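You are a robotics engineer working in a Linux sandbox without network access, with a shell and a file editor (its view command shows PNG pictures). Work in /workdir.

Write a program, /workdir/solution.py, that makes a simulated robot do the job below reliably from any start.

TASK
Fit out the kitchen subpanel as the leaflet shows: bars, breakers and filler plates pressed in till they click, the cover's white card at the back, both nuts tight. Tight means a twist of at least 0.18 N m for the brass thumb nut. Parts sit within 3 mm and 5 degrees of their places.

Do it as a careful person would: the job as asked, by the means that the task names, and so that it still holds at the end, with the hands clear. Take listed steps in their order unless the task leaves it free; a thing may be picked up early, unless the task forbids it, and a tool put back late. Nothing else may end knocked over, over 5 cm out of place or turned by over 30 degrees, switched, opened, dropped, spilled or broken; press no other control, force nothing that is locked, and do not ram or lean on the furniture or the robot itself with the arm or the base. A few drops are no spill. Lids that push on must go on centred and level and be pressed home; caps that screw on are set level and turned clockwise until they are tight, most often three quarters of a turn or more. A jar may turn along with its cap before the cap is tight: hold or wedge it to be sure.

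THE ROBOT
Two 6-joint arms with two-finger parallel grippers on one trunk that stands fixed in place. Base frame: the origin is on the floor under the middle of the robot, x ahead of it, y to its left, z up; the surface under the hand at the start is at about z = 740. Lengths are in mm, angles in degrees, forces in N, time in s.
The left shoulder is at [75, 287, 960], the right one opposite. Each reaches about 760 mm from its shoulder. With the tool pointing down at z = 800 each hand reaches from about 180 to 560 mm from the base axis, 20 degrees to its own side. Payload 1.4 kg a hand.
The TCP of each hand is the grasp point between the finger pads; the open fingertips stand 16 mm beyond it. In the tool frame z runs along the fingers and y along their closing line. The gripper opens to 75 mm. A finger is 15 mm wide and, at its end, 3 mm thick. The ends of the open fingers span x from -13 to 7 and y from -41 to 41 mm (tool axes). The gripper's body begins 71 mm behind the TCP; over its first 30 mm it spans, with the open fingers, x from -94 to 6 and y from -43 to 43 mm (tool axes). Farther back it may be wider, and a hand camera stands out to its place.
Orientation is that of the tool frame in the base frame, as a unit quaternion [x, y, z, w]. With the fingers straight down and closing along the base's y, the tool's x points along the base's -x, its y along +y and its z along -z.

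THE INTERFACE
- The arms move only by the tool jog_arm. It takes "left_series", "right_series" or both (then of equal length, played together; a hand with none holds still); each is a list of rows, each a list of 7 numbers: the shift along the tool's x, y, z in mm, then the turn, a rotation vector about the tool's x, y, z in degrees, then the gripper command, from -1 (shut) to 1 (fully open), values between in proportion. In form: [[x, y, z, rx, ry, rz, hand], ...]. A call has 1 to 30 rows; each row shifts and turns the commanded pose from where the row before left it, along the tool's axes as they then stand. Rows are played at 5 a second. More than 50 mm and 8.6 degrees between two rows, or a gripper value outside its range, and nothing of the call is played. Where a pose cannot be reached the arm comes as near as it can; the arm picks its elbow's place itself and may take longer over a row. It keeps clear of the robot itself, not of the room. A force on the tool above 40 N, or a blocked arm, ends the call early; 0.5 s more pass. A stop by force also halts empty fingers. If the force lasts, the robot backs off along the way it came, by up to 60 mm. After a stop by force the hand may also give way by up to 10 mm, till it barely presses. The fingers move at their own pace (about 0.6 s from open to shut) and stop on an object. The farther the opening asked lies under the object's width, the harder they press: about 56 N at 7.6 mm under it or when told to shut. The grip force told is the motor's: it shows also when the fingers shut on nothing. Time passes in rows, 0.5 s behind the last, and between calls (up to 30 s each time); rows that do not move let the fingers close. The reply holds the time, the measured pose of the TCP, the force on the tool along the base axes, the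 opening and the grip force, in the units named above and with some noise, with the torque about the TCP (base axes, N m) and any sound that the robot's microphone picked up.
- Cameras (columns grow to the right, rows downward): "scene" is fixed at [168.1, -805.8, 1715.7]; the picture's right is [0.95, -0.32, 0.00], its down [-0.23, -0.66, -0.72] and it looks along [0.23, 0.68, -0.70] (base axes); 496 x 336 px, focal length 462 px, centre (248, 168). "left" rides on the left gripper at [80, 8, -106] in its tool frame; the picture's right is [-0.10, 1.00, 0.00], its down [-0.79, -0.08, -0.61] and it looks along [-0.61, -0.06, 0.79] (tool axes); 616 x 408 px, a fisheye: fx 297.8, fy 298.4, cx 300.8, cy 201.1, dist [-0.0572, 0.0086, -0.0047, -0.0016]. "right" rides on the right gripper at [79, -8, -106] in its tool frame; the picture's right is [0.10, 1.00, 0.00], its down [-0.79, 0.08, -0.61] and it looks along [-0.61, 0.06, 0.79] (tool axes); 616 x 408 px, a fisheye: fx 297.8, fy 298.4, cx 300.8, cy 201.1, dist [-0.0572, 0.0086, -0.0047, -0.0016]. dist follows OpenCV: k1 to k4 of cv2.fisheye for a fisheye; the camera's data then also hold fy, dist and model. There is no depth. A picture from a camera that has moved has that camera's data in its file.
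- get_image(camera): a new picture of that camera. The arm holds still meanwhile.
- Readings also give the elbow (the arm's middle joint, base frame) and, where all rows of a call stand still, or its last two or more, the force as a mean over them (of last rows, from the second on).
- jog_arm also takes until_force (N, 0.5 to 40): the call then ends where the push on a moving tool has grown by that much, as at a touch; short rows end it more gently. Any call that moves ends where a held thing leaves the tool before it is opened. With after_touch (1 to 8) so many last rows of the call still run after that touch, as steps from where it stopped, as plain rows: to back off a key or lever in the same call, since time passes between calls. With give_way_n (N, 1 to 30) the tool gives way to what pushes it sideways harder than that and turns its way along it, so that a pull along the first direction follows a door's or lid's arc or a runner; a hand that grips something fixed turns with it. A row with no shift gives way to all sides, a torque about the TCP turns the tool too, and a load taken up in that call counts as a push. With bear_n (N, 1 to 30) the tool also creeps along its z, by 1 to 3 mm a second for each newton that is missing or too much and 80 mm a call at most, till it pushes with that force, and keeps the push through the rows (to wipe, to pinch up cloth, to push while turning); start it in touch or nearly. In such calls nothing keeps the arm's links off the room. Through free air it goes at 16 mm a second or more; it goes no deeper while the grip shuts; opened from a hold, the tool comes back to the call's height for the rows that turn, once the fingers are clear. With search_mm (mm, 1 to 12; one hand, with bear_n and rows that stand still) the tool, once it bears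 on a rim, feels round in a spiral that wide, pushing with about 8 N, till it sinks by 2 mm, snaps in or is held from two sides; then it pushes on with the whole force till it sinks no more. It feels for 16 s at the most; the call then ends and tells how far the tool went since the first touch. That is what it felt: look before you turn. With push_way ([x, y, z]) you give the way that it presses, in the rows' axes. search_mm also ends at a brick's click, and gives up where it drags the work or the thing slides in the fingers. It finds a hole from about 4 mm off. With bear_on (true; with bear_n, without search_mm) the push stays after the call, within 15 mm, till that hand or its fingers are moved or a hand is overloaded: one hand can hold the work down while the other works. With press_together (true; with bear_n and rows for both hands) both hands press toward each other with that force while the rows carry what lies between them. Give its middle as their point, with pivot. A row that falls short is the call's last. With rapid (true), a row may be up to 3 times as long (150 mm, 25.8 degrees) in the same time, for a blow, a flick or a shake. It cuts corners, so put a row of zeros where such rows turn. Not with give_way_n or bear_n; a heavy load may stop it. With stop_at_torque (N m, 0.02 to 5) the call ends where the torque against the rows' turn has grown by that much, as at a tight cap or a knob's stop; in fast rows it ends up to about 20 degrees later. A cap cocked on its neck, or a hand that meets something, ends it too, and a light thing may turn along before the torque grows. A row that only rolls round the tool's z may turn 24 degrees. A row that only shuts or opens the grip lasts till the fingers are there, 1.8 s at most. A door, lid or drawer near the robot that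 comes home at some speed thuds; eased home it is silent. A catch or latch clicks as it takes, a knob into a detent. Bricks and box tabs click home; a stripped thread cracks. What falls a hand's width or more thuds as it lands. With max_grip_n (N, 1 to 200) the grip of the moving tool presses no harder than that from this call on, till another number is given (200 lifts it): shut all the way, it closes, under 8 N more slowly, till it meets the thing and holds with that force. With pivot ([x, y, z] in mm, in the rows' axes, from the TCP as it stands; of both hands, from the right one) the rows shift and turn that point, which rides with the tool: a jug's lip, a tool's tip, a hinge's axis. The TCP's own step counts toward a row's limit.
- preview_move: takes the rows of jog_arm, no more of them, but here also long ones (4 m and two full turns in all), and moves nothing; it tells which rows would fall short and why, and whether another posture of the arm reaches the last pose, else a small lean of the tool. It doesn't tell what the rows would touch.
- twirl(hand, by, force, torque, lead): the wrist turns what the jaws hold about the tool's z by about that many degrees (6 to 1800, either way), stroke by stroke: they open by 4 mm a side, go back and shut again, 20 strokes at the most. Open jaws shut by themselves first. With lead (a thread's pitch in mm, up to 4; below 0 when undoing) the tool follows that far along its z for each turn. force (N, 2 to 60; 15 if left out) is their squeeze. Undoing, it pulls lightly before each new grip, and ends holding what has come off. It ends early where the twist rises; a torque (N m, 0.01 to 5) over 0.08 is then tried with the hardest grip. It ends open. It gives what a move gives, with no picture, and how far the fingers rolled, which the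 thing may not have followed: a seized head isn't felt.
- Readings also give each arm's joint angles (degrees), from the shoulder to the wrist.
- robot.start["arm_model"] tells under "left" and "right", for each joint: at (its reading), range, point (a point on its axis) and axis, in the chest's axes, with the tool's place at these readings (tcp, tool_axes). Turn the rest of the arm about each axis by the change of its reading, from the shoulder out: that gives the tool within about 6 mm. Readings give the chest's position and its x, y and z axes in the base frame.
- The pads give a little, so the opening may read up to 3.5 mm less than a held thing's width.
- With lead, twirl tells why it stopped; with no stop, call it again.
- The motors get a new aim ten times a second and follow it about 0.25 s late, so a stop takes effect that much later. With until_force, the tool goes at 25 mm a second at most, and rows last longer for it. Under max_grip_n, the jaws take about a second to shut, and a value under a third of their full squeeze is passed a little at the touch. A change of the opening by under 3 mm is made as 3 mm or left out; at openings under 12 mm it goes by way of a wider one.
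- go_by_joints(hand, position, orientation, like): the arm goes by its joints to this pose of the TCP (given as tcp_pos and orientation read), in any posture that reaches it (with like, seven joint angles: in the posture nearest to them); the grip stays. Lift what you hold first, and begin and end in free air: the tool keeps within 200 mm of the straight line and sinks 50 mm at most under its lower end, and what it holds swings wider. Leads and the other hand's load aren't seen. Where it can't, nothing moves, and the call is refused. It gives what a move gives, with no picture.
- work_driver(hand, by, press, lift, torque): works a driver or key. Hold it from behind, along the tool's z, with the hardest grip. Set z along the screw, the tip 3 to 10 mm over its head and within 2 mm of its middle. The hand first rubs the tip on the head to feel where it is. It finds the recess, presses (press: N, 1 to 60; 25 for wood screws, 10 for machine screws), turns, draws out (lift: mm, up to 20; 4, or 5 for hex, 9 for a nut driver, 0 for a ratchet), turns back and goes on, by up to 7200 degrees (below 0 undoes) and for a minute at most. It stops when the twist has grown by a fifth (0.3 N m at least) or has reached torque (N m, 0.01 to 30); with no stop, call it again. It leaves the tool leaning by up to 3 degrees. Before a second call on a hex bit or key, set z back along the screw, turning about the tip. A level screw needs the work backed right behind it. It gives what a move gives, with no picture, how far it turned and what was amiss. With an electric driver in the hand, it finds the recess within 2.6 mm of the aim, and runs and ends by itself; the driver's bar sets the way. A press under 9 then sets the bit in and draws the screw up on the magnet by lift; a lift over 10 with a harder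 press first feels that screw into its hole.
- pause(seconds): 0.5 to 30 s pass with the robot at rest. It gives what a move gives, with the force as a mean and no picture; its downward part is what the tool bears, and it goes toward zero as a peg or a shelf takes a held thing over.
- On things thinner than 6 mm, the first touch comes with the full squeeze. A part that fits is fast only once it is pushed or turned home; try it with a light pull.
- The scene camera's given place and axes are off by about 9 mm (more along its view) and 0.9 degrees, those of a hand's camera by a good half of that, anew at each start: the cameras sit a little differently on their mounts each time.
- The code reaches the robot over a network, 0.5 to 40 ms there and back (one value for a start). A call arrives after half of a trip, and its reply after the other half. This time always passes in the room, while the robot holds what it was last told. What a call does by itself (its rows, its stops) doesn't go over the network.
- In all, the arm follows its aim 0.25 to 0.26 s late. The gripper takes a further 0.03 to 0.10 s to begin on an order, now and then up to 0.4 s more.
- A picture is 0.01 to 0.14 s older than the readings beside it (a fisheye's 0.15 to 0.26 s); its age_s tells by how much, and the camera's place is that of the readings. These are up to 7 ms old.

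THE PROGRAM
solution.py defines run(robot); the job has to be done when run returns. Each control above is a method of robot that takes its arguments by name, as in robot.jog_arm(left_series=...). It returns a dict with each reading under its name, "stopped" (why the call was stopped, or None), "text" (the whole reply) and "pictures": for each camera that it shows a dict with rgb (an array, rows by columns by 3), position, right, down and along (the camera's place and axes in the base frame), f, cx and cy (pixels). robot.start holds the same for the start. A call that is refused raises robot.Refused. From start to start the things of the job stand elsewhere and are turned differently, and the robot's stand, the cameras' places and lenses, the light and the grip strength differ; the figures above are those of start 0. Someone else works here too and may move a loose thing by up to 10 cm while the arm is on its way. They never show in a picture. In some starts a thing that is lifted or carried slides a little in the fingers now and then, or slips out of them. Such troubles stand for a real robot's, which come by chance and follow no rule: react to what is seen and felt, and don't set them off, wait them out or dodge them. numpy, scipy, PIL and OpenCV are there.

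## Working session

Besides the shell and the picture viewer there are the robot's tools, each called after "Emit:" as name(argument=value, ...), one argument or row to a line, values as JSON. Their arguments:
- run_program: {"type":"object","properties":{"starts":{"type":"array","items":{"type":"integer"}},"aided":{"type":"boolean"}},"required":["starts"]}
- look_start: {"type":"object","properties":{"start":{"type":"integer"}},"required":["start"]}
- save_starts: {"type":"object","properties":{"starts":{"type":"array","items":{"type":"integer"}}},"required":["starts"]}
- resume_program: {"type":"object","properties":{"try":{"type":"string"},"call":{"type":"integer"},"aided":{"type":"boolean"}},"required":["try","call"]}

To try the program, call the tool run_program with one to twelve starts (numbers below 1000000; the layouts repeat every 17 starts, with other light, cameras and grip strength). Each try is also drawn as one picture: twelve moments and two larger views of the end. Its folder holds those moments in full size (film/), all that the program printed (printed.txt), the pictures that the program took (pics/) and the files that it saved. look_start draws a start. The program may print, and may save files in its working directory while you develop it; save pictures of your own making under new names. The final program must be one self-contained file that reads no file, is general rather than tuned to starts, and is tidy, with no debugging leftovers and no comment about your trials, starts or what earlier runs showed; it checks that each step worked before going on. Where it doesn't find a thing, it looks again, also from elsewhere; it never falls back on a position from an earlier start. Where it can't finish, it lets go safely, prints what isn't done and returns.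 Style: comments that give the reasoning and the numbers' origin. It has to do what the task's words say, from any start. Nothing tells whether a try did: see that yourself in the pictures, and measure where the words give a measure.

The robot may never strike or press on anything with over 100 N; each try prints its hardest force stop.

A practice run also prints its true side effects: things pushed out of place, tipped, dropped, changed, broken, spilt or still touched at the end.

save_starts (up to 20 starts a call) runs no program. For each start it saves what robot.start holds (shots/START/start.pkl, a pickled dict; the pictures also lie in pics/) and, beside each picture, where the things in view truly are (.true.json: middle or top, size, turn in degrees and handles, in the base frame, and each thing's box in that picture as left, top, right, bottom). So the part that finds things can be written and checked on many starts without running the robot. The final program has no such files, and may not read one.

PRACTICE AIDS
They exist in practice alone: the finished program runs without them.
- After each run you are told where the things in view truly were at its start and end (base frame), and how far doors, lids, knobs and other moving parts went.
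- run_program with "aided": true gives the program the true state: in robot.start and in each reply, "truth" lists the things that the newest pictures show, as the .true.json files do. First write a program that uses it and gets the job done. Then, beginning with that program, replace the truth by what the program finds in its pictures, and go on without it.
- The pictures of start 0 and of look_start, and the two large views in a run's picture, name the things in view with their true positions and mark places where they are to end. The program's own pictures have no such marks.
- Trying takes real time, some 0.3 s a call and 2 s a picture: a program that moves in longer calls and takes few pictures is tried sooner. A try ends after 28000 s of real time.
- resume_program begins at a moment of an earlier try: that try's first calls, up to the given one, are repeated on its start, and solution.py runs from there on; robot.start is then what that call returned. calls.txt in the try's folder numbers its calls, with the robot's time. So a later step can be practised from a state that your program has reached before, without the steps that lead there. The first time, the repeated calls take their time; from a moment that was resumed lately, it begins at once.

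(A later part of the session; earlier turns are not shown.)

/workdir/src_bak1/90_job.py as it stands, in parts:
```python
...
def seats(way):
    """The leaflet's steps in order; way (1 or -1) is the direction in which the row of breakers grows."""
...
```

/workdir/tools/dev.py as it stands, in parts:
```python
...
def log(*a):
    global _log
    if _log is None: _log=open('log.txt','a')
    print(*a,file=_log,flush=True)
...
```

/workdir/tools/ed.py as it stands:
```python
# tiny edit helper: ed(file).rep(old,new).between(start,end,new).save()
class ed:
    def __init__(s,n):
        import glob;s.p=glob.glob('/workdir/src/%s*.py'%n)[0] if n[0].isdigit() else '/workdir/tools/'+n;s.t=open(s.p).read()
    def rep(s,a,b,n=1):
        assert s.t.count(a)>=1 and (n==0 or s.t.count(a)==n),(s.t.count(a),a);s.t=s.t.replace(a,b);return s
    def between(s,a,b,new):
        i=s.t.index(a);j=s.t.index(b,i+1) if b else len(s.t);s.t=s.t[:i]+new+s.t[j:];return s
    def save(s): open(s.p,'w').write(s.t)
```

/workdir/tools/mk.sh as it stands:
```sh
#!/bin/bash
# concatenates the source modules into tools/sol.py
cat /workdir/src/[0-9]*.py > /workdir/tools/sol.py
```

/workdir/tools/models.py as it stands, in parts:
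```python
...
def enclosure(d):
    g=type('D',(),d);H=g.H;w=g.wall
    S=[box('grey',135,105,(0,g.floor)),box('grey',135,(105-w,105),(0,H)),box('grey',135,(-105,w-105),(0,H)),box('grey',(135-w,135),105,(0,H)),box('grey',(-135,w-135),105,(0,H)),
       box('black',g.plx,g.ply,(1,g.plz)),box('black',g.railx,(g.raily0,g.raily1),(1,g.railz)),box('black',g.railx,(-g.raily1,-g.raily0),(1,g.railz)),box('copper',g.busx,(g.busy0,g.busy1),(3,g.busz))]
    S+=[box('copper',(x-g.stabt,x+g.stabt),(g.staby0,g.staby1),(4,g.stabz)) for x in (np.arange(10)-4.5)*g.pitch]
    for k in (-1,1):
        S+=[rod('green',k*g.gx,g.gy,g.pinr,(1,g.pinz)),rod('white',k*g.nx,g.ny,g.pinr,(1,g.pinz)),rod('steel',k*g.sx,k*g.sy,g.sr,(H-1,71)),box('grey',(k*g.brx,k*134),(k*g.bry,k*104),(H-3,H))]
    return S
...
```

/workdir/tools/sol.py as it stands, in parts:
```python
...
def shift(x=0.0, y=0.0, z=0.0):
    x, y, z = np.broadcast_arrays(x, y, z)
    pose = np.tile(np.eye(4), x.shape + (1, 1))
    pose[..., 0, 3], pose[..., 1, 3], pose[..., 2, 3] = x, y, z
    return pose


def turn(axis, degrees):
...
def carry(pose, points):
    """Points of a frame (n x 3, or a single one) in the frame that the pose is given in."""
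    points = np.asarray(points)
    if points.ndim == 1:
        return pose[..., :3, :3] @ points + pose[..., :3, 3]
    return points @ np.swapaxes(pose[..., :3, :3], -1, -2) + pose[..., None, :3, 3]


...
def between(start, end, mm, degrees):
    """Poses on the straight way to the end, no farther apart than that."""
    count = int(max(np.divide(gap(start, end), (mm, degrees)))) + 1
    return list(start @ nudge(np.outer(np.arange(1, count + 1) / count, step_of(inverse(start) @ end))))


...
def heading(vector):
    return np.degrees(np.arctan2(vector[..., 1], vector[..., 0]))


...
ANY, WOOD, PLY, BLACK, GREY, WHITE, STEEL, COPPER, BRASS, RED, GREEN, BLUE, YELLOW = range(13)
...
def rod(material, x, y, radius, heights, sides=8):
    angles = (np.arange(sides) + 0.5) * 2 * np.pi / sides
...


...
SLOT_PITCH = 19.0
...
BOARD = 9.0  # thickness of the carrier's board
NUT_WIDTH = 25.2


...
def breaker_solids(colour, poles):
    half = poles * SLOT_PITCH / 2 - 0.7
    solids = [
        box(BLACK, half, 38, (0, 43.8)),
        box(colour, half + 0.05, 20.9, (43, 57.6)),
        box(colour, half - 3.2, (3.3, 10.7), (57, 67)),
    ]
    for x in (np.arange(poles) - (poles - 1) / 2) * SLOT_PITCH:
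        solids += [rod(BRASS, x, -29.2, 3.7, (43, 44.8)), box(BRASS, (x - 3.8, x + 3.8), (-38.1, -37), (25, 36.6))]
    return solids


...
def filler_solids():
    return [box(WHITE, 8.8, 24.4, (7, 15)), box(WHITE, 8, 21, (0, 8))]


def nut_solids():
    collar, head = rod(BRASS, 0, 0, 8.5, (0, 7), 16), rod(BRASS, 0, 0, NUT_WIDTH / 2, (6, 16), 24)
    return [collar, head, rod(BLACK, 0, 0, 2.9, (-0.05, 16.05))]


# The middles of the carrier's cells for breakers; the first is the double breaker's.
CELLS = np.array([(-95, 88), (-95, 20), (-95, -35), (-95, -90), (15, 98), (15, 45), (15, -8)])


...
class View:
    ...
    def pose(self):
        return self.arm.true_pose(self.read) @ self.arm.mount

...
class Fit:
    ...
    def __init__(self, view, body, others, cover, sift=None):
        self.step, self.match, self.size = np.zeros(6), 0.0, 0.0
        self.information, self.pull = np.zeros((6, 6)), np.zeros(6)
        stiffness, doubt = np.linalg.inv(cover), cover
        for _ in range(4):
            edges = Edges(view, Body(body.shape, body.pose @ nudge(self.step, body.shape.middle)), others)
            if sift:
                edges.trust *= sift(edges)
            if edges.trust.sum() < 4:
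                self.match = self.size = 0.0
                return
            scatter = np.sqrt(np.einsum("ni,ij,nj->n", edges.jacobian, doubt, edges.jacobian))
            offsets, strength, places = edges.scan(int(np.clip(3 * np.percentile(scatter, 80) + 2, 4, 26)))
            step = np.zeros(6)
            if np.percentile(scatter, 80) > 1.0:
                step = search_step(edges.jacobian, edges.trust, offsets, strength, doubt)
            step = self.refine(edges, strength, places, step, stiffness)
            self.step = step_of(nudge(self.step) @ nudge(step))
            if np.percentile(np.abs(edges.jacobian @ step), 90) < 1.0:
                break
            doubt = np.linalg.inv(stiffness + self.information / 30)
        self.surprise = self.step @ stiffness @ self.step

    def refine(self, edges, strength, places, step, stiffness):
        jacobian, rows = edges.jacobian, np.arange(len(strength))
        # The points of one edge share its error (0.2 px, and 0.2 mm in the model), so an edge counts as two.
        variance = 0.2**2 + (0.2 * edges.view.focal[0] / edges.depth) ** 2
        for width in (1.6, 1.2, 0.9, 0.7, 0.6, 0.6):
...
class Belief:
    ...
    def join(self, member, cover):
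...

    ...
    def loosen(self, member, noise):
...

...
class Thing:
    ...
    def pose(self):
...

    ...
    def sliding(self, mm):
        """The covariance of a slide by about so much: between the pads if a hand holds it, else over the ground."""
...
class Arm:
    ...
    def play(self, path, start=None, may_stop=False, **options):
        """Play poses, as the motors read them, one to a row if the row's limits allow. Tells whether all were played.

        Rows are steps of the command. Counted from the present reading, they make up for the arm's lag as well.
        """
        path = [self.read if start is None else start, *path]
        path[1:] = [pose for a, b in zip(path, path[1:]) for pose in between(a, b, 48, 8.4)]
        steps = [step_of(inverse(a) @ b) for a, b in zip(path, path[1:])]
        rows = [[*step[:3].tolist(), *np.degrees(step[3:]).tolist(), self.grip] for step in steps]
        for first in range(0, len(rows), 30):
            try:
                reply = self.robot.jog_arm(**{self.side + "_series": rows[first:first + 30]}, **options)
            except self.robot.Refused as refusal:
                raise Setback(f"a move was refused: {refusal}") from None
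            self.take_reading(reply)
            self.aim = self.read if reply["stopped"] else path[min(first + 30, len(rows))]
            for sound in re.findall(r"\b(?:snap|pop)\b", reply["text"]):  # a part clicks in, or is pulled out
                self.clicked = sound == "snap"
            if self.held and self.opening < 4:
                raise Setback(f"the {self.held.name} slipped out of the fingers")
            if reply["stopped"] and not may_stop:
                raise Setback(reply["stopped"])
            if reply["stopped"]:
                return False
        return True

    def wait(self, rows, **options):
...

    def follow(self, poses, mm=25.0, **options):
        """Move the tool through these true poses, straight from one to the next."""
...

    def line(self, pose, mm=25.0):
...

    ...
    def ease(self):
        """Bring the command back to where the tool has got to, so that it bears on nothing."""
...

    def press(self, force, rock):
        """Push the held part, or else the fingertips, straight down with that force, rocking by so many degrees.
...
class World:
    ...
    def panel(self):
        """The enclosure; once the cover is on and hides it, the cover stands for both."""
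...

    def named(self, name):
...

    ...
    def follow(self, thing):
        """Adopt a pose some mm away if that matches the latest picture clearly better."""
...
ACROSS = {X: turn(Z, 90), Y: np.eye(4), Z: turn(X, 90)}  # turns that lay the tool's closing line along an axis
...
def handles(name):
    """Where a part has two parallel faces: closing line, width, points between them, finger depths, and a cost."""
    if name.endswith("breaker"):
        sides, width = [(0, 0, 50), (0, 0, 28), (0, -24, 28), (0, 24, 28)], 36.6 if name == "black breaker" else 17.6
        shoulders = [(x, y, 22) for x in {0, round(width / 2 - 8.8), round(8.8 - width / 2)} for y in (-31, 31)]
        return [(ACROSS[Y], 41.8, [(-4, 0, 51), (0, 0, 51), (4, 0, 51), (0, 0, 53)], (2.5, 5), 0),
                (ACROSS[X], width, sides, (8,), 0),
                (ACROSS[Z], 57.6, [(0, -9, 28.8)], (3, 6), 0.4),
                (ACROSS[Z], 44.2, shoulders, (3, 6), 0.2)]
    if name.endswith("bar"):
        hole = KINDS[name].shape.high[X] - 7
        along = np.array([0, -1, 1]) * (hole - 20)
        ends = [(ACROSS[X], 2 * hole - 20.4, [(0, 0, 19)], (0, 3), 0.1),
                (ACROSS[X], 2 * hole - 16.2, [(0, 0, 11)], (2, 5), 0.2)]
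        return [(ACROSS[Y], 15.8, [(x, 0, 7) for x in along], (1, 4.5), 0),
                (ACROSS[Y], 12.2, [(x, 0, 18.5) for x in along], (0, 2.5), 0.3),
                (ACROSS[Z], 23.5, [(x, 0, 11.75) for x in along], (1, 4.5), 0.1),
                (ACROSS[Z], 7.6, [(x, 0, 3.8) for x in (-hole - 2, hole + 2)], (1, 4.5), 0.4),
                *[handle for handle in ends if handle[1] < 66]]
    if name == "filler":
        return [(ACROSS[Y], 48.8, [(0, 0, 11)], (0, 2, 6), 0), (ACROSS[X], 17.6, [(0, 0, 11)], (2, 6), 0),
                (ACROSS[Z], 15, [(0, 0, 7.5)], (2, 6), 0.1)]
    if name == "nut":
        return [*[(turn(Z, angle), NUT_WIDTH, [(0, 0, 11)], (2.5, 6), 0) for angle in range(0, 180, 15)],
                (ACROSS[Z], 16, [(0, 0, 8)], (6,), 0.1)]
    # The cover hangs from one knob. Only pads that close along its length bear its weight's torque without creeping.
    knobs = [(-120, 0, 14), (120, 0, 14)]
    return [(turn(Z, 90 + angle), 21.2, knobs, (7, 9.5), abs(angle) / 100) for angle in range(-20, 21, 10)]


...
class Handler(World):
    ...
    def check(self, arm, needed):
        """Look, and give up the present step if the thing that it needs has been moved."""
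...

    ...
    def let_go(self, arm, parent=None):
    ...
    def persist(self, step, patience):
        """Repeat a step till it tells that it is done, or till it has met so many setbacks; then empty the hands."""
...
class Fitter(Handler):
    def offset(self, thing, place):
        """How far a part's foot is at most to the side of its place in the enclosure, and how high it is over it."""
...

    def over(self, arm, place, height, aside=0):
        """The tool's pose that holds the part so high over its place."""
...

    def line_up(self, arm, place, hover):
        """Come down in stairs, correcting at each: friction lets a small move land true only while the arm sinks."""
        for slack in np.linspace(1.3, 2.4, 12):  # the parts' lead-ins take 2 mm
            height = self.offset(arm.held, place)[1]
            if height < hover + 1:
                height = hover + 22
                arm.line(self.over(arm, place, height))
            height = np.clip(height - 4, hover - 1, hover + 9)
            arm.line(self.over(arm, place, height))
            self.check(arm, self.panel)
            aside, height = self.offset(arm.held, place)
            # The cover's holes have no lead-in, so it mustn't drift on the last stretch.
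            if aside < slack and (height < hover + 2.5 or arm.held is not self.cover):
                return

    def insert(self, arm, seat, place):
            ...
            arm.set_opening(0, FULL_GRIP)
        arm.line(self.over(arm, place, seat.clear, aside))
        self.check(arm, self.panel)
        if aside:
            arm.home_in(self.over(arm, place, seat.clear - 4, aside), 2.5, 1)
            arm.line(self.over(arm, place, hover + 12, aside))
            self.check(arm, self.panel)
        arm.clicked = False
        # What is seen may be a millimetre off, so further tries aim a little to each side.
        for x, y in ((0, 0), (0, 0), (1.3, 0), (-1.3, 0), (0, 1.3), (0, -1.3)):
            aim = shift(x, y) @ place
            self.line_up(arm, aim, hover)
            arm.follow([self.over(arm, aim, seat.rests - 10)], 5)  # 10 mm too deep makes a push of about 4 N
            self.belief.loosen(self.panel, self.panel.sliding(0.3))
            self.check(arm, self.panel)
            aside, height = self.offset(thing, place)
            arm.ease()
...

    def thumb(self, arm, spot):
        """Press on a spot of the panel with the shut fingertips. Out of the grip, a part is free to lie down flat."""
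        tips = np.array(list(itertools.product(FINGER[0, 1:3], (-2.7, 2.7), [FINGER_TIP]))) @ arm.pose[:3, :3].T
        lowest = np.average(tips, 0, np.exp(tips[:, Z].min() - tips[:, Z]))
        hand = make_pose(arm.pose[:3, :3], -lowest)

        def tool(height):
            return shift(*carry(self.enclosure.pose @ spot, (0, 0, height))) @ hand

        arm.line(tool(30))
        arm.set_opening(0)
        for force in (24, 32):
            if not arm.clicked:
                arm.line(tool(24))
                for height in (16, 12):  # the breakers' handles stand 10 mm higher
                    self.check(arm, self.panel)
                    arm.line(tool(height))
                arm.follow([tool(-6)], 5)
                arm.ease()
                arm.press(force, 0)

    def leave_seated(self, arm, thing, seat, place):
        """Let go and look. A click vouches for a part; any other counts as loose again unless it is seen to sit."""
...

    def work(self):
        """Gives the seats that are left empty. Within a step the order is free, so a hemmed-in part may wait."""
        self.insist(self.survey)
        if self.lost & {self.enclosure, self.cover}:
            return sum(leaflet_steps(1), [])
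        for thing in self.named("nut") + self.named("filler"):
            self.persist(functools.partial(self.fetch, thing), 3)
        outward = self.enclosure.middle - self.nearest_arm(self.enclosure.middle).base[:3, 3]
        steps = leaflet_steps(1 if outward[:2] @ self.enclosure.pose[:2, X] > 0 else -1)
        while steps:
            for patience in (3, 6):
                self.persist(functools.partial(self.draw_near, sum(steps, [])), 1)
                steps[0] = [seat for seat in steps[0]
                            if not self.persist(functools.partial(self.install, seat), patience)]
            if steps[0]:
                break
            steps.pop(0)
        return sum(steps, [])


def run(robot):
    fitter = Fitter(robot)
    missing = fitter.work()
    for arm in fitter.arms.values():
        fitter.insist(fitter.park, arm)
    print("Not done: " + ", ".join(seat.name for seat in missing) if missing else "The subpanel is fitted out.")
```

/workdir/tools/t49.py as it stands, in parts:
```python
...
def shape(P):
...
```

```bash
cd /workdir/runs; python3 - <<'E'
import re,glob
import numpy as np
R=[]
for d in sorted(glob.glob('0[23][0-9]_start*/log.txt')):
    if int(d[:3])<27: continue
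    L=open(d).read().split('\n');name=None
    for i,l in enumerate(L):
        if l.startswith('INSTALL'): name=' '.join(l.split('[')[0].split()[1:])
        if l.startswith('    press 24'):
            j=i-1
            while L[j].startswith('      !') : j-=1
            m=re.search(r'rel\[([^\]]*)\]',L[j])
            if not m: continue
            v=[float(x) for x in m.group(1).split()]
            nxt=[x for x in L[i+1:i+4] if x.startswith('    press 30')]
            bang=[x for x in L[j:i+3] if x.startswith('      !') and 'force' in x]
            R.append((name.split()[-1],v[2],l.split()[-1],nxt[0].split()[-1] if nxt else '-',d[:12],v[:2],l[13:45],bang))
for k in ('bar','breaker','filler'):
    r=[x for x in R if x[0]==k];h=np.array([x[1] for x in r])
    print(k,len(r),np.histogram(h,[-5,0,1,2,3,4,5,6,8])[0],'first clicks',sum(x[2]=='True' for x in r))
    for x in r:
        if x[1]>3.3 or x[2]!='True' or x[7]: print('   ',x)
E
grep -h -i "hardest" 0[23][0-9]_start*/*.txt | sort | uniq -c | sort -k1nr | head -20
```

```text
bar 65 [ 0  3  6 24 24  3  3  2] first clicks 59
    ('bar', 3.4, 'True', '-', '027_start0/l', [-0.5, 0.5], 'moved [-1.1 -0.4 -0.1] [ 2. -1. ', [])
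    ('bar', 4.2, 'True', '-', '027_start1/l', [-0.3, -0.6], 'moved [-0.2 -0.4 -1.1] [-4. -3. ', [])
    ('bar', 3.9, 'True', '-', '027_start1/l', [0.5, 0.3], 'moved [-0.3 -0.9 -1. ] [-1. -0. ', [])
    ('bar', 1.4, 'False', '-', '027_start2/l', [1.2, -0.4], 'moved [ 1.  -0.2  1.3] [-0. -2. ', [])
    ('bar', 6.4, 'False', '-', '027_start2/l', [-1.6, -0.7], 'moved [1.5 1.7 0.1] [2. 3. 0.] F', [])
    ('bar', 0.8, 'False', '-', '027_start2/l', [1.1, -0.8], 'moved [-0.4  1.8  1.3] [ 5.  6. ', [])
    ('bar', 0.4, 'False', '-', '027_start2/l', [1.0, -0.9], 'moved [0.4 0.6 0.9] [1. 1. 1.] F', [])
    ('bar', 5.1, 'False', '-', '027_start2/l', [1.5, 0.8], 'moved [0.5 1.  0.1] [1. 1. 1.] F', [])
    ('bar', 4.3, 'True', '-', '027_start7/l', [0.6, -0.8], 'moved [-1.1  0.9 -0.8] [-2. -1. ', [])
    ('bar', 4.0, 'True', '-', '027_start7/l', [0.6, 0.0], 'moved [-0.3  0.3 -0.5] [-5. -0. ', [])
    ('bar', 3.6, 'True', '-', '027_start8/l', [0.8, 1.0], 'moved [-0.5  1.1 -1. ] [ 4. -0. ', [])
    ('bar', 3.7, 'True', '-', '027_start8/l', [-1.1, 0.2], 'moved [ 0.5  1.9 -1.2] [-4.  2. ', [])
    ('bar', 7.2, 'False', 'False', '029_start12/', [-0.6, 1.7], 'moved [0.3 0.6 0.1] [ 1.  0. -0.', [])
    ('bar', 5.4, 'True', '-', '029_start16/', [-0.4, -1.3], 'moved [-0.1  0.4 -3.9] [-4. -1. ', [])
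    ('bar', 3.4, 'True', '-', '029_start16/', [-0.1, -0.2], 'moved [ 0.5  0.5 -1.1] [ 3.  0. ', [])
    ('bar', 5.0, 'True', '-', '030_start17/', [1.1, 1.2], 'moved [-1.5 -1.  -4.8] [-3.  2. ', [])
breaker 185 [  1  35 130  16   0   1   1   1] first clicks 175
    ('breaker', 1.8, 'False', '-', '027_start0/l', [0.5, 1.0], 'moved [-0.4  0.   0.7] [-1.  1. ', [])
    ('breaker', 1.1, 'False', 'False', '029_start15/', [2.6, -0.3], 'moved [-4.2  0.1 -3.1] [-2.  2. ', [])
    ('breaker', 1.2, 'False', 'False', '029_start15/', [0.6, -0.3], 'moved [-0.9 -0.1 -0.3] [ 5.  1. ', [])
    ('breaker', 1.5, 'False', 'True', '029_start15/', [0.2, -0.2], 'moved [-0.8 -0.3 -0.2] [ 6.  1. ', [])
    ('breaker', 6.0, 'True', '-', '029_start9/l', [0.6, -2.6], 'moved [ 0.3 -1.9 -5.4] [ 7.  5. ', [])
    ('breaker', 0.9, 'False', 'True', '030_start17/', [-0.1, -0.3], 'moved [-0.5 -0.2  0.2] [-0.  1. ', [])
    ('breaker', 5.8, 'False', 'True', '030_start17/', [-0.6, 0.0], 'moved [-1.2 -0.2 -3.1] [ 1. -1. ', [])
    ('breaker', 4.0, 'True', '-', '030_start23/', [-1.8, 0.9], 'moved [ 1.1 -0.1 -3. ] [ 0.  2. ', [])
    ('breaker', 1.4, 'False', 'True', '032_start51/', [-0.1, 0.4], 'moved [-0.1  0.7  0.1] [ 0.  0. ', [])
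    ('breaker', 1.9, 'False', 'True', '032_start58/', [1.2, -0.8], 'moved [0.1 1.  0.7] [ 7. -0. -2.', [])
    ('breaker', 1.3, 'False', 'True', '032_start59/', [-0.2, -0.6], 'moved [ 0.6  0.6 -0.4] [ 3. -0. ', [])
    ('breaker', 1.2, 'False', 'True', '032_start59/', [0.8, 0.4], 'moved [-0.3  0.7  0.1] [-0. -0. ', [])
filler 80 [ 0 25 35  0  1 10  8  1] first clicks 36
    ('filler', 4.7, 'True', '-', '027_start2/l', [1.1, -0.0], 'moved [-0.1  0.2 -3.6] [ 2.  2. ', [])
    ('filler', 1.1, 'False', '-', '027_start4/l', [1.4, -0.8], 'moved [ 0.6 -0.5  5.7] [-4.  1. ', [])
    ('filler', 1.2, 'False', '-', '027_start4/l', [1.1, -0.4], 'moved [ 1.7 -0.2  5. ] [ 9. -3. ', [])
    ('filler', 1.2, 'False', '-', '027_start4/l', [1.5, -0.8], 'moved [ 1.4 -0.8  4.3] [ 7. -2. ', [])
    ('filler', 4.1, 'True', '-', '027_start7/l', [0.6, 0.3], 'moved [-0.4 -1.  -3.6] [-2. -1. ', [])
    ('filler', 1.1, 'False', '-', '027_start8/l', [1.4, 0.8], 'moved [-0.5  0.9  0.3] [-1.  0. ', [])
    ('filler', 1.0, 'False', '-', '027_start8/l', [1.6, 0.5], 'moved [5.7 0.4 6.6] [ 6. -2.  0.', [])
    ('filler', 1.0, 'False', '-', '027_start8/l', [1.2, 0.2], 'moved [ 2.  -2.4  4.8] [-3.  2. ', [])
    ('filler', 1.1, 'False', '-', '027_start8/l', [1.0, 0.5], 'moved [-0.2  0.7  1. ] [ 1. -1. ', [])
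    ('filler', 1.1, 'False', '-', '027_start8/l', [1.3, 0.4], 'moved [ 0.  -0.5  2.2] [-2.  0. ', [])
    ('filler', 1.2, 'False', '-', '027_start8/l', [1.2, 0.5], 'moved [-0.  -0.1  1.7] [-1.  2. ', [])
    ('filler', 4.7, 'False', 'False', '029_start11/', [0.9, 1.9], 'moved [-0.2  0.4  0.3] [ 1. -2. ', [])
    ('filler', 4.8, 'False', 'False', '029_start11/', [0.8, 1.7], 'moved [-1.3 -1.1 -1.2] [ 1. -1. ', [])
    ('filler', 0.9, 'False', 'False', '029_start11/', [2.1, -0.5], 'moved [ 0.2  0.7 -0.2] [-2. -0. ', [])
    ('filler', 4.7, 'False', 'False', '029_start11/', [0.6, 2.3], 'moved [-0.1  0.5 -0.4] [ 0. -1. ', [])
    ('filler', 4.9, 'False', 'False', '029_start11/', [0.9, 2.1], 'moved [-0.1  0.5  0.2] [-2.  1. ', [])
    ('filler', 1.5, 'False', 'False', '029_start11/', [1.9, -0.5], 'moved [-0.1  0.3 -0.1] [-0.  0. ', [])
    ('filler', 4.9, 'False', 'False', '029_start11/', [1.3, 0.5], 'moved [ 0.4  0.3 -3. ] [ 0.  0. ', [])
    ('filler', 1.8, 'False', 'False', '029_start11/', [0.6, -0.1], 'moved [-0.4  0.4 -0. ] [ 0. -1. ', [])
    ('filler', 1.0, 'False', 'False', '029_start11/', [-0.5, 0.2], 'moved [-0.5 -1.1  0.1] [-2.  0. ', [])
    ('filler', 4.3, 'True', '-', '029_start11/', [1.2, -0.1], 'moved [ 0.9 -1.5 -3.6] [ 2.  1. ', [])
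    ('filler', 5.2, 'True', '-', '029_start12/', [-0.4, -0.8], 'moved [-1.  -0.4 -4.7] [ 4.  0. ', [])
    ('filler', 5.0, 'True', '-', '029_start12/', [-0.2, 0.3], 'moved [-0.9 -0.9 -4.3] [-2. -2. ', [])
    ('filler', 0.3, 'False', 'False', '029_start15/', [1.5, -0.6], 'moved [ 0.1 -0.3  0.1] [ 3. -1. ', [])
    ('filler', 1.1, 'False', 'False', '029_start15/', [0.9, -0.2], 'moved [ 0.3  0.2 -0.8] [ 0. -0. ', [])
    ('filler', 1.0, 'False', 'False', '029_start15/', [0.8, -0.2], 'moved [-0.  -0.3  0.8] [ 4. -1. ', [])
    ('filler', 0.9, 'False', 'False', '029_start15/', [1.0, -0.8], 'moved [ 0.1 -0.1 -0.7] [ 0. -1. ', [])
    ('filler', 6.1, 'False', 'False', '029_start15/', [0.5, 1.8], 'moved [-0.1  0.  -0.2] [-1.  0. ', [])
    ('filler', 0.5, 'False', 'False', '029_start15/', [0.7, -0.7], 'moved [-0.1 -0.1 -1.3] [ 1. -0. ', [])
    ('filler', 0.8, 'False', 'False', '029_start15/', [1.0, -0.8], 'moved [ 0.3  0.4 -0. ] [-0.  0. ', [])
    ('filler', 1.0, 'False', 'False', '029_start15/', [0.7, -0.8], 'moved [-0.1 -0.1 -0.1] [-0. -1. ', [])
    ('filler', 0.9, 'False', 'False', '029_start15/', [0.8, -0.3], 'moved [ 0.2  0.3 -0. ] [-1.  1. ', [])
    ('filler', 0.4, 'False', 'False', '029_start16/', [-1.4, -0.7], 'moved [-0.   0.  -0.2] [-0.  1. ', [])
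    ('filler', 0.8, 'False', 'False', '029_start9/l', [-0.1, 0.9], 'moved [-0.2 -0.2 -0.8] [ 2. -0. ', [])
    ('filler', 1.1, 'False', 'False', '029_start9/l', [-0.6, 0.8], 'moved [0.3 0.7 1.3] [ 2. -0.  1.', [])
    ('filler', 1.1, 'False', 'True', '029_start9/l', [0.9, -1.0], 'moved [-0.5  0.2  0.3] [-3. -2. ', [])
    ('filler', 5.2, 'True', '-', '030_start23/', [-0.3, -1.2], 'moved [-1.  -0.1 -4.9] [-0. -1. ', [])
    ('filler', 0.5, 'False', 'False', '030_start23/', [-0.5, -0.9], 'moved [ 0.4 -1.  -0. ] [-1.  0. ', [])
    ('filler', 5.2, 'False', 'False', '030_start25/', [-1.2, -2.2], 'moved [-0.1  0.5 -0.3] [-0. -1. ', [])
    ('filler', 5.5, 'True', '-', '030_start25/', [-0.4, -2.0], 'moved [-1.1  0.6 -4.5] [-2. -0. ', [])
    ('filler', 1.7, 'False', 'False', '032_start51/', [0.4, 0.4], 'moved [-0.2 -0.9  0.4] [-5.  2. ', [])
    ('filler', 1.7, 'False', 'False', '032_start51/', [0.7, -0.6], 'moved [ 0.3 -0.3 -0.3] [-3. -2. ', [])
    ('filler', 5.0, 'False', 'False', '032_start53/', [-0.5, -1.8], 'moved [-0.7 -0.7 -1.2] [ 0. -0. ', [])
    ('filler', 0.9, 'False', 'True', '032_start53/', [0.8, -0.6], 'moved [-0.3 -0.6 -1.3] [-0.  0. ', [])
    ('filler', 1.6, 'False', 'False', '032_start53/', [0.7, -0.1], 'moved [ 0.1 -0.8  0.9] [-5. -6. ', [])
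    ('filler', 1.5, 'False', 'False', '032_start53/', [0.9, -0.1], 'moved [-0.6  0.3  1.2] [-3. -7. ', [])
    ('filler', 4.8, 'True', '-', '032_start54/', [0.0, 1.2], 'moved [-0.7  0.9 -6.6] [ 0.  1. ', [])
    ('filler', 0.4, 'False', 'False', '032_start54/', [1.1, -0.7], 'moved [-0.2 -0.2  0.2] [-2.  0. ', [])
    ('filler', 4.5, 'True', '-', '032_start59/', [2.5, 1.2], 'moved [-1.5  1.7 -6.9] [-6.  2. ', [])
    ('filler', 1.5, 'False', 'False', '032_start62/', [2.0, 1.1], 'moved [ 0.1  0.6 -0.2] [1. 0. 2.', [])
    ('filler', 3.7, 'False', 'False', '032_start63/', [0.6, 0.0], 'moved [-0.  -0.9 -0.3] [-1.  0. ', [])
    ('filler', 5.4, 'False', 'False', '032_start63/', [0.4, -2.0], 'moved [ 0.8  0.1 -0.3] [-1.  0. ', [])
    ('filler', 5.1, 'False', 'False', '032_start63/', [1.2, -0.6], 'moved [-1.4 -1.7 -2.9] [ 1.  1. ', ['      ! 665 stopped in row 9 (left hand): the force on the tool passed its limit at 64 N (the readings are from after the stop); the commanded pose is now the measured one '])
```

```bash
cd /workdir/tools; cat > e1.py <<'E'
from ed import ed
ed('30').between('def nut_solids','\n\n# The middles','''def nut_solids():
    collar, head = rod(BRASS, 0, 0, 8.8, (0, 7), 16), rod(BRASS, 0, 0, NUT_WIDTH / 2, (6, NUT_HEIGHT), 24)
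    return [collar, head, rod(BLACK, 0, 0, 3.2, (-0.05, NUT_HEIGHT + 0.05))]
''').rep('NUT_WIDTH = 25.2\n','NUT_WIDTH, NUT_HEIGHT = 25.2, 16.7\n').save()
ed('80').rep('(ACROSS[Z], 16, [(0, 0, 8)], (6,), 0.1)]','(ACROSS[Z], NUT_HEIGHT, [(0, 0, NUT_HEIGHT / 2)], (6,), 0.1)]').save()
ed('40').rep('''        self.surprise = self.step @ stiffness @ self.step
''','''        self.surprise = self.step @ stiffness @ self.step
        # Blur swells or shrinks a whole outline by about 0.2 mm, which looks like a shift along the line of sight.
        sight = np.r_[carry(body.pose, body.shape.middle) @ body.pose[:3, :3] * 0.2 / body.shape.radius, 0, 0, 0]
        blind = np.eye(6) - np.outer(self.information @ sight, sight) / (1 + sight @ self.information @ sight)
        self.information, self.pull = blind @ self.information, blind @ self.pull
''').save()
ed('60').rep('''            if self.held and self.opening < 4:
''','''            if self.held and "left the tool" in (reply["stopped"] or ""):
                self.wait(6)  # the fingers then shut, unless they catch it again
            if self.held and self.opening < 4:
''').save()
e=ed('90')
e.rep('''            # The cover's holes have no lead-in, so it mustn't drift on the last stretch.
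            if aside < slack and (height < hover + 2.5 or arm.held is not self.cover):
''','''            # What goes over a stud has next to no lead-in, so it mustn't drift on the last stretch.
            if aside < slack and (height < hover + 2.5 or arm.held.name not in ("cover", "nut")):
''')
e.between('''        # What is seen may be a millimetre off, so''','    def thumb(','''        # What is seen may be a millimetre off, so further tries aim a little to each side. A nut is so small that
        # along the line of sight it may be three.
        sight = turn(Z, heading((thing.middle - self.view.pose[:3, 3]) @ self.enclosure.pose[:3, :3]))
        aims = [(0, 0), (0, 0), (1.5, 0), (-1.5, 0), (0, 1.3), (0, -1.3), (3, 0), (-3, 0)]
        for x, y in aims if seat.name == "nut" else aims[:-2]:
            aim = shift(*carry(sight, (x, y, 0))) @ place
            self.line_up(arm, aim, hover)
            arm.follow([self.over(arm, aim, seat.rests - 10)], 5)  # 10 mm too deep makes a push of about 4 N
            self.belief.loosen(self.panel, self.panel.sliding(0.3))
            self.check(arm, self.panel)
            aside, height = self.offset(thing, place)
            arm.ease()
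            if seat.clicks and aside < 4:
                self.push_home(arm, seat, place, len(sides) == 2)
            if not arm.held or (arm.clicked if seat.clicks else aside < 4 and height < seat.rests + 4):
                return self.leave_seated(arm, thing, seat, place)
            arm.line(shift(z=hover + 18 - height) @ arm.pose)
        return False

    def push_home(self, arm, seat, place, between_two):
        """Clips take up to 25 N. A part that is two degrees aslant doesn't click, so the last push rocks it.
        One that hangs on its lead-in is first rocked gently, since a firm push would drive it down with a jolt."""
        for force, rock, lowest, highest in ((10, 2.5, 2.5, 6), (24, 0, -np.inf, 6), (30, 2.5, -np.inf, 3)):
            if not arm.clicked and lowest < self.offset(arm.held, place)[1] - seat.rests < highest:
                arm.press(force, rock)
                self.belief.loosen(self.panel, self.panel.sliding(force / 30))
        # The fingers may have come to rest on what is around it. A filler in its hole can safely be let go,
        # and so can a breaker between two others. That one is pressed beside its handle.
        highest, spot = (11, (0, -8, BREAKER_TOP)) if between_two else (seat.rests + 1.2, (0, -4, FILLER_TOP))
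        if (between_two or seat.name == "filler") and not arm.clicked and self.offset(arm.held, place)[1] < highest:
            self.check(arm, self.panel)
            if np.less(self.offset(arm.held, place), (2.5, highest)).all():
                self.let_go(arm, self.enclosure)
                self.thumb(arm, place @ shift(*spot))

''')
e.between('''        while steps:
            for patience''','\n\ndef run(','''        while steps:
            steps[0] = self.fill(steps[0], sum(steps[1:], []))
            if steps[0]:
                break
            steps.pop(0)
        return sum(steps, [])
''')
e.rep('''    def work(self):
        """Gives the seats that are left empty. Within a step the order is free, so a hemmed-in part may wait."""
''','''    def leaves_gap(self, seat):
        """Whether a breaker here would have an empty slot between it and the others on its side of slot 6."""
        x, divide = seat.pose[X, 3], SLOT_PITCH / 2
        apart = [abs(other.local[X, 3] - x) for other in self.named("breaker")
                 if other.parent is self.enclosure and (other.local[X, 3] < divide) == (x < divide)]
        return seat.name.endswith("breaker") and min(apart, default=0) > 30

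    def fill(self, seats, later):
        """Do one step of the leaflet; gives the seats that are left empty. Within it the order is free, so a hemmed-in
        part may wait. But there is little room for fingers between two breakers, so a gap is a last resort."""
        tries = dict.fromkeys(range(len(seats)), 0)
        while open_seats := [k for k in tries if tries[k] < 3]:
            k = min(open_seats, key=lambda k: tries[k] + 1.5 * self.leaves_gap(seats[k]))
            if tries[k] or len(tries) == len(seats):
                self.persist(functools.partial(self.draw_near, [seats[k] for k in tries] + later), 1)
            tries[k] += 1
            if self.persist(functools.partial(self.install, seats[k]), 1 + 2 * tries[k]):
                del tries[k]
        return [seats[k] for k in tries]

    def work(self):
        """Gives the seats that are left empty."""
''')
e.save()
e=ed('30')
e.rep("NUT_WIDTH, NUT_HEIGHT = 25.2, 16.7\n","NUT_WIDTH, NUT_HEIGHT = 25.2, 16.7\nBREAKER_TOP, FILLER_TOP = 57.6, 15.0  # heights of their faces; a breaker's handle stands above it\n")
e.rep("(43, 57.6))","(43, BREAKER_TOP))").rep("24.4, (7, 15))","24.4, (7, FILLER_TOP))").save()
e=ed('80').rep("(ACROSS[Z], 57.6, [(0, -9, 28.8)]","(ACROSS[Z], BREAKER_TOP, [(0, -9, BREAKER_TOP / 2)]").rep("(ACROSS[Z], 15, [(0, 0, 7.5)]","(ACROSS[Z], FILLER_TOP, [(0, 0, FILLER_TOP / 2)]").save()
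E
python3 e1.py; ./mk.sh; awk 'length>120' sol.py; cat ../src/50_belief.py; cat rp.py; cat t64.py
```

```text
# ---------------------------------------------------------------------------------------------
# What is known: one Kalman filter over the arms' errors and the poses of all things
# ---------------------------------------------------------------------------------------------


class Belief:
    """Joint covariance of its members' errors. Each member keeps its own estimate and can correct it."""

    def __init__(self):
        self.cover, self.members = np.zeros((0, 0)), []

    def join(self, member, cover):
        member.block = slice(len(self.cover), len(self.cover) + len(cover))
        self.cover = np.pad(self.cover, (0, len(cover)))
        self.cover[member.block, member.block] = cover
        self.members.append(member)

    def snapshot(self):
        return self.cover.copy(), [dict(vars(member)) for member in self.members]

    def restore(self, snapshot):
        self.cover = snapshot[0].copy()
        for member, state in zip(self.members, snapshot[1]):
            vars(member).update(state)

    def rows(self, member, matrix):
        """A matrix over one member's errors, widened to all errors."""
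        wide = np.zeros((len(matrix), len(self.cover)))
        wide[:, member.block] = matrix
        return wide

    def redefine(self, member, rows, noise):
        """The member's errors become these combinations of all errors, plus new noise."""
        self.cover[member.block] = rows @ self.cover
        self.cover[:, member.block] = self.cover @ rows.T
        self.loosen(member, noise)

    def loosen(self, member, noise):
        self.cover[member.block, member.block] += noise

    def doubt(self, rows):
        return rows @ self.cover @ rows.T

    def update(self, rows, information, pull):
        """Take in a measurement of rows @ errors, given by its normal equations."""
        shared = self.cover @ rows.T
        gain = shared @ np.linalg.inv(np.eye(len(rows)) + information @ rows @ shared)
        self.cover -= gain @ information @ shared.T
        self.cover = (self.cover + self.cover.T) / 2
        correction = gain @ pull
        for member in self.members:
            member.correct(correction[member.block])

    def measure(self, rows, values, deviations):
        information = np.diag(1 / np.broadcast_to(deviations, len(rows)) ** 2)
        self.update(rows, information, information @ values)


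class Thing:
    """A thing of the job. It rests in the room, or rides on a parent: an arm or another thing."""

    def __init__(self, belief, name, kind):
        self.belief, self.name, self.kind, self.shape = belief, name, kind, kind.shape
        self.parent, self.local = None, None  # no pose until it is found
        self.as_gripped = None  # where it sat in the hand at the first look
        belief.join(self, np.eye(6))

    @property
    def pose(self):
        return self.local if self.parent is None else self.parent.pose @ self.local

    @property
    def root(self):
        return self.parent.root if isinstance(self.parent, Thing) else self

    @property
    def middle(self):
        return carry(self.pose, self.shape.middle)

    def correct(self, step):
        if self.local is not None:
            self.local = self.local @ nudge(step, self.shape.middle)

    def twist_map(self, about):
        return twist_map(self.pose @ shift(*self.shape.middle), about)

    def twist_rows(self, about):
        """How the errors move the thing, as a step round a base point."""
        rows = self.belief.rows(self, self.twist_map(about))
        return rows if self.parent is None else rows + self.parent.twist_rows(about)

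    def rows_from(self, other):
        """How the errors move the thing, in its own frame, as seen from an arm or another thing."""
        middle = self.middle
        rows = self.twist_rows(middle) - (0 if other is None else other.twist_rows(middle))
        return np.linalg.solve(self.twist_map(middle), rows)

    def doubt_in(self, frame, cover):
        """A covariance of steps in the axes of any frame, as one of the thing's own errors."""
        rows = np.linalg.solve(self.twist_map(frame[:3, 3]), twist_map(frame, frame[:3, 3]))
        return rows @ cover @ rows.T

    def sliding(self, mm):
        """The covariance of a slide by about so much: between the pads if a hand holds it, else over the ground."""
        degrees = np.degrees(mm / self.shape.radius)
        if self.root.parent is None:
            return self.doubt_in(shift(*self.middle), spread([mm, mm, mm / 10], [degrees / 10, degrees / 10, degrees]))
        if self.kind.large:  # its weight also tips it across the pads
            return self.doubt_in(self.parent.pose, spread(mm, 2 * mm))
        return self.doubt_in(self.parent.pose @ shift(z=10), spread([mm, 0.4, mm], [0.7, 1.3 * mm, 0.7]))

    def put(self, local, parent, cover):
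        """Start anew from this pose."""
        self.local, self.parent = local, parent
        self.belief.redefine(self, self.belief.rows(self, np.zeros((6, 6))), cover)

    def hand_over(self, parent, noise):
        """From now on it rides on another parent (None: it rests)."""
        self.belief.redefine(self, self.rows_from(parent), noise)
        self.local = self.pose if parent is None else inverse(parent.pose) @ self.pose
        self.parent = parent

    def nearest_rest(self):
        """Of its poses at rest on the ground, the one that has it most nearly the same way up."""
        return self.kind.all_rests[(self.kind.all_rests[:, Z, :3] @ self.pose[Z, :3]).round(3).argmax()]

    def lay(self, rest, floor):
        """It is known to lie flat on a floor of that height, the same way up as in this pose."""
        rows, up = self.twist_rows(self.middle), self.pose[:3, :3] @ rest[Z, :3]
        drop = self.middle[Z] - floor - carry(rest, self.shape.middle)[Z]
        self.belief.measure(rows[2:5], [-drop, up[Y], -up[X]], [0.2, 0.004, 0.004])


# replay helpers: rp(run, call) -> world before that look, with a robot that returns that picture
import glob,pickle,os,sys,json
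os.system('/workdir/tools/mk.sh');exec(open('/workdir/tools/sol.py').read());exec(open('/workdir/tools/dev.py').read())
_t=open('/workdir/tools/trace.py').read();exec(_t[:_t.index('W=[None]')])
log=print
def pic(run,n):
    calls=[int(l.split()[0]) for l in open('/workdir/runs/%s/calls.txt'%run) if 'get_image' in l]
    f=sorted([f for f in glob.glob('/workdir/runs/%s/pics/*.json'%run) if '/000_' not in f],key=lambda f:int(f.split('/')[-1].split('_')[0]))[calls.index(n)];p=json.load(open(f));p['rgb']=cv2.imread(f[:-4]+'png')[...,::-1].copy()
    return f.split('_')[-1][:-5],p
class Fake:
    def __init__(s,run): s.run,s.n=run,0
    def get_image(s,camera): 
        side,p=pic(s.run,s.k);return {'pictures':{side:p}}
def rp(run,n,ck=None):
    r=Fake(run);f=glob.glob('/workdir/runs/%s/ck_%04d_%s*.pkl'%(run,ck or n-1,'' if ck else 'look'))[0];w=restore(f,r);r.k=n
    return w,w.arms[pic(run,n)[0]]
def show(fits): return ' '.join('%s:%d/%d'%(th.name[:3],100*q.match,q.size) for th,q in fits.items() if q.size>10)
# nut bias: at the look after the successful push the nut is on the stud's axis
exec(open('rp.py').read())
import re
def cases():
  for run in sorted(os.listdir('/workdir/runs')):
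    if run[:3] not in ('027','029','030','032') : continue
    L=open('/workdir/runs/%s/log.txt'%run).read().split('\n')
    for i,l in enumerate(L):
        if l.startswith('  stroke'):
            j=i
            while j>0 and not L[j].startswith('  insert') and not L[j].startswith('  stroke' if j<i else 'xx'): j-=1
            if not L[j].startswith('  insert'): continue
            looks=[int(x.split()[1]) for x in L[j:i] if x.startswith('    look') and ' rel' in x]
            k=j
            while not L[k].startswith('  took'): k-=1
            first=[int(x.split()[1]) for x in L[k-3:k] if x.startswith('    look') and 'hand' in x]
            yield run,looks,first[0] if first else None
if __name__=='__main__':
  out=[]
  for run,looks,first in cases():
    try:
        w0,a0=rp(run,first);prior=a0.held.local
        w,arm=rp(run,looks[-1]);w.look(arm)
    except Exception as e: print(run,'err',repr(e)[:60]);continue
    th=arm.held;E=w.enclosure.pose;v=w.view
    stud=min([carry(E,(*(k*STUD),COVER_TOP+9)) for k in (-1,1)],key=lambda p:np.linalg.norm(p-th.middle))
    los=unit(th.middle-v.pose[:3,3]);h=unit(los*(1,1,0));side=np.cross((0,0,1),h)
    f=w.fit(v,th,th.pose,th.sliding(5));free=th.pose@nudge(f.step,th.shape.middle)
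    g=lambda P:[(carry(P,(0,0,3))-stud)@h,(carry(P,(0,0,3))-stud)@side]
    sd=np.sqrt(los@th.pose[:3,:3]@np.linalg.inv(f.information+np.linalg.inv(th.sliding(20)))[:3,:3]@th.pose[:3,:3].T@los)
    r=[np.degrees(np.arccos(-los[2])),len(looks),*g(th.pose),*g(free),*g(arm.pose@prior),carry(inverse(E),th.pose[:3,3])[2]-COVER_TOP,sd]
    out.append(r);print(run,looks[-1],'inc%.0f n%d belief %.1f %.1f free %.1f %.1f prior %.1f %.1f h%.1f sd%.2f'%tuple(r),flush=True)
  out=np.array(out);s=out[:,0]>55;print(out[s].mean(0),out[s].std(0),out[~s].mean(0),out[~s].std(0),sep='\n')
```

```bash
cd /workdir/tools; (OMP_NUM_THREADS=1 timeout 570 python3 t57.py 0 1 2 3 4 5 6 7 8 9 10 > /tmp/a.txt 2>&1 &) ; sleep 3; OMP_NUM_THREADS=1 timeout 200 python3 t64.py | tail -45;  OMP_NUM_THREADS=1 timeout 380 python3 t57.py 11 12 13 14 15 16 030_start30; cat /tmp/a.txt
```

```text
027_start8 503 inc78 n10 belief 2.1 0.2 free 0.6 0.3 prior 2.7 0.3 h5.6 sd1.94
027_start8 652 inc65 n10 belief -0.3 -0.1 free 0.2 -0.0 prior 0.8 -0.1 h5.8 sd1.93
029_start10 465 inc64 n5 belief -1.1 -0.4 free 0.6 -0.2 prior -0.3 -0.4 h5.1 sd1.75
029_start10 646 inc34 n4 belief 1.1 -0.1 free 0.8 -0.2 prior 0.9 0.3 h3.4 sd1.79
029_start11 470 inc64 n5 belief 0.6 -0.1 free 0.3 -0.1 prior 1.4 0.0 h6.2 sd1.96
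029_start11 646 inc36 n4 belief 1.0 0.6 free -1.0 0.4 prior 0.7 0.8 h4.6 sd2.03
029_start12 425 inc53 n4 belief 0.3 -0.2 free 0.8 -0.0 prior 2.6 0.3 h5.5 sd1.80
029_start12 544 inc14 n4 belief 0.3 0.7 free 0.5 0.8 prior 0.7 1.1 h4.3 sd1.80
029_start15 485 inc15 n4 belief 1.1 -0.0 free 0.4 -0.2 prior 1.8 0.1 h2.6 sd1.88
029_start15 601 inc34 n4 belief -0.2 0.1 free 0.4 0.0 prior -0.4 0.2 h5.4 sd1.89
029_start16 694 inc34 n5 belief 1.1 -0.8 free 0.6 -0.8 prior 1.3 -0.8 h5.0 sd1.86
029_start16 823 inc23 n9 belief 2.0 -0.5 free 2.9 -0.5 prior 0.8 -0.2 h2.0 sd1.87
029_start9 693 inc23 n4 belief 1.0 -0.1 free 2.2 -0.0 prior -0.2 -0.0 h3.5 sd2.00
029_start9 810 inc32 n4 belief -0.3 0.1 free -0.6 0.1 prior 1.5 0.4 h6.3 sd2.04
030_start17 612 inc37 n5 belief -1.2 -0.4 free -0.6 -0.4 prior -0.8 -0.3 h7.8 sd2.05
030_start17 815 inc28 n7 belief 0.2 -0.3 free 1.5 -0.4 prior 0.4 -0.1 h4.7 sd2.01
030_start20 690 inc16 n11 belief 0.3 0.2 free 0.8 0.3 prior 1.4 0.6 h6.6 sd1.85
030_start20 792 inc26 n4 belief -0.4 -0.6 free -0.8 -0.5 prior -0.6 -0.6 h5.4 sd1.80
030_start23 470 inc36 n4 belief -1.1 0.1 free -0.5 0.0 prior -0.6 0.1 h7.4 sd1.95
030_start23 585 inc22 n12 belief 1.3 0.2 free -0.1 0.3 prior 1.6 -0.3 h1.7 sd2.11
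030_start25 683 inc75 n20 belief -0.9 0.2 free 0.4 0.2 prior 0.5 0.1 h6.5 sd1.90
030_start25 806 inc64 n5 belief -0.1 -0.2 free 0.2 -0.2 prior 1.7 -0.2 h5.5 sd1.93
030_start31 571 inc72 n9 belief -0.0 0.2 free -0.4 0.1 prior 0.8 0.6 h5.4 sd1.90
030_start31 741 inc32 n5 belief -0.7 -0.1 free -0.4 -0.1 prior -0.1 0.3 h5.1 sd1.90
032_start51 628 inc34 n7 belief 0.6 -0.0 free 1.2 -0.1 prior -0.0 0.3 h4.4 sd1.90
032_start51 806 inc24 n4 belief -0.1 -0.1 free -0.3 -0.1 prior -0.1 0.2 h5.1 sd1.84
032_start53 372 inc24 n4 belief -1.1 0.5 free -0.2 0.5 prior -0.1 0.7 h7.0 sd2.03
032_start53 463 inc36 n4 belief 0.0 0.3 free -2.3 0.4 prior 1.2 0.2 h4.1 sd2.01
032_start54 607 inc16 n9 belief 1.0 -0.1 free 0.9 -0.1 prior 1.3 0.3 h4.8 sd1.89
032_start54 732 inc26 n9 belief 1.5 -0.4 free 2.0 -0.4 prior 0.3 -0.3 h4.1 sd1.96
032_start56 499 inc15 n4 belief 0.5 0.4 free 2.5 0.5 prior 2.3 0.8 h6.3 sd1.91
032_start56 596 inc23 n4 belief 0.3 -0.0 free -0.3 -0.0 prior 0.8 -0.3 h3.4 sd1.77
032_start58 652 inc6 n5 belief -0.9 0.2 free -2.1 0.7 prior 1.0 -0.4 h6.6 sd2.16
032_start58 830 inc14 n25 belief 1.3 0.9 free 1.1 0.4 prior 1.2 0.5 h4.3 sd2.11
032_start59 545 inc78 n4 belief 0.8 0.4 free -0.1 0.4 prior 0.7 0.3 h5.9 sd1.80
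032_start59 1313 inc63 n15 belief -2.2 -0.0 free -1.2 0.0 prior -2.3 -0.1 h6.7 sd1.71
032_start62 500 inc35 n4 belief -0.1 0.0 free 0.0 0.0 prior -0.6 -0.2 h5.2 sd1.88
032_start62 624 inc63 n17 belief -0.2 -0.3 free -0.2 -0.2 prior -0.5 -0.3 h5.6 sd1.88
032_start63 406 inc55 n9 belief -0.6 -0.1 free -0.4 -0.1 prior 1.1 0.2 h5.9 sd1.75
032_start63 501 inc73 n4 belief 0.1 -0.2 free 0.7 -0.2 prior 0.6 -0.1 h5.5 sd1.78
032_start64 706 inc79 n5 belief 1.0 0.3 free 0.0 0.2 prior 1.6 0.5 h5.4 sd1.81
[71.1  8.6  0.1  0.1  0.1  0.1  0.8  0.1  5.8  1.9]
[7.6 5.5 1.1 0.3 0.6 0.2 1.1 0.3 0.5 0.1]
[27.4  6.1  0.2 -0.   0.1  0.   0.6  0.1  5.   1.9]
[10.9  4.   0.9  0.4  1.3  0.4  0.9  0.4  1.4  0.1]
11 62s  | enclosure [-9.  1. -2.] tilt 0/0 | cover [-15.   2.   0.] tilt 0/0 | ground bar [ 5.  6. -1.] tilt 89/90 | nut [6. 1. 4.] tilt 89/0
12 48s 
13 51s 
14 53s 
15 51s 
16 49s  | cover [-11.   1.   0.] tilt 0/0
0 56s 
1 48s 
2 52s  | cover [9. 2. 0.] tilt 0/0 | nut [-0. -1.  4.] tilt 73/0
3 49s 
4 52s  | filler [ 2. -2.  1.] tilt 15/0
5 52s 
6 52s 
```

```bash
cd /workdir/tools; sleep 100; cat /tmp/a.txt | tail -4; cat ../src_bak6/[0-9]*.py > /tmp/sol6.py; sed "s#os.system('/workdir/tools/mk.sh');exec(open('/workdir/tools/sol.py').read())#exec(open('/tmp/sol6.py').read())#" rp.py > rp6.py; sed "s#rp.py#rp6.py#" t57.py > t57b.py; (OMP_NUM_THREADS=1 timeout 400 python3 t57b.py 11 2 4 16 > /tmp/b.txt 2>&1 &); OMP_NUM_THREADS=1 timeout 400 python3 t57.py 8 9 10 030_start30; sleep 15; echo base; cat /tmp/b.txt
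```

```text
5 52s 
6 52s 
7 51s 
8 47s 
8 55s 
9 60s 
10 46s 
030_start30 53s 
base
11 71s  | cover [-12.   2.   0.] tilt 0/0
2 49s  | cover [13. -0.  0.] tilt 0/0
4 51s  | filler [ 1. -1.  0.] tilt 15/0
16 48s  | cover [-11.   1.   0.] tilt 0/0
```

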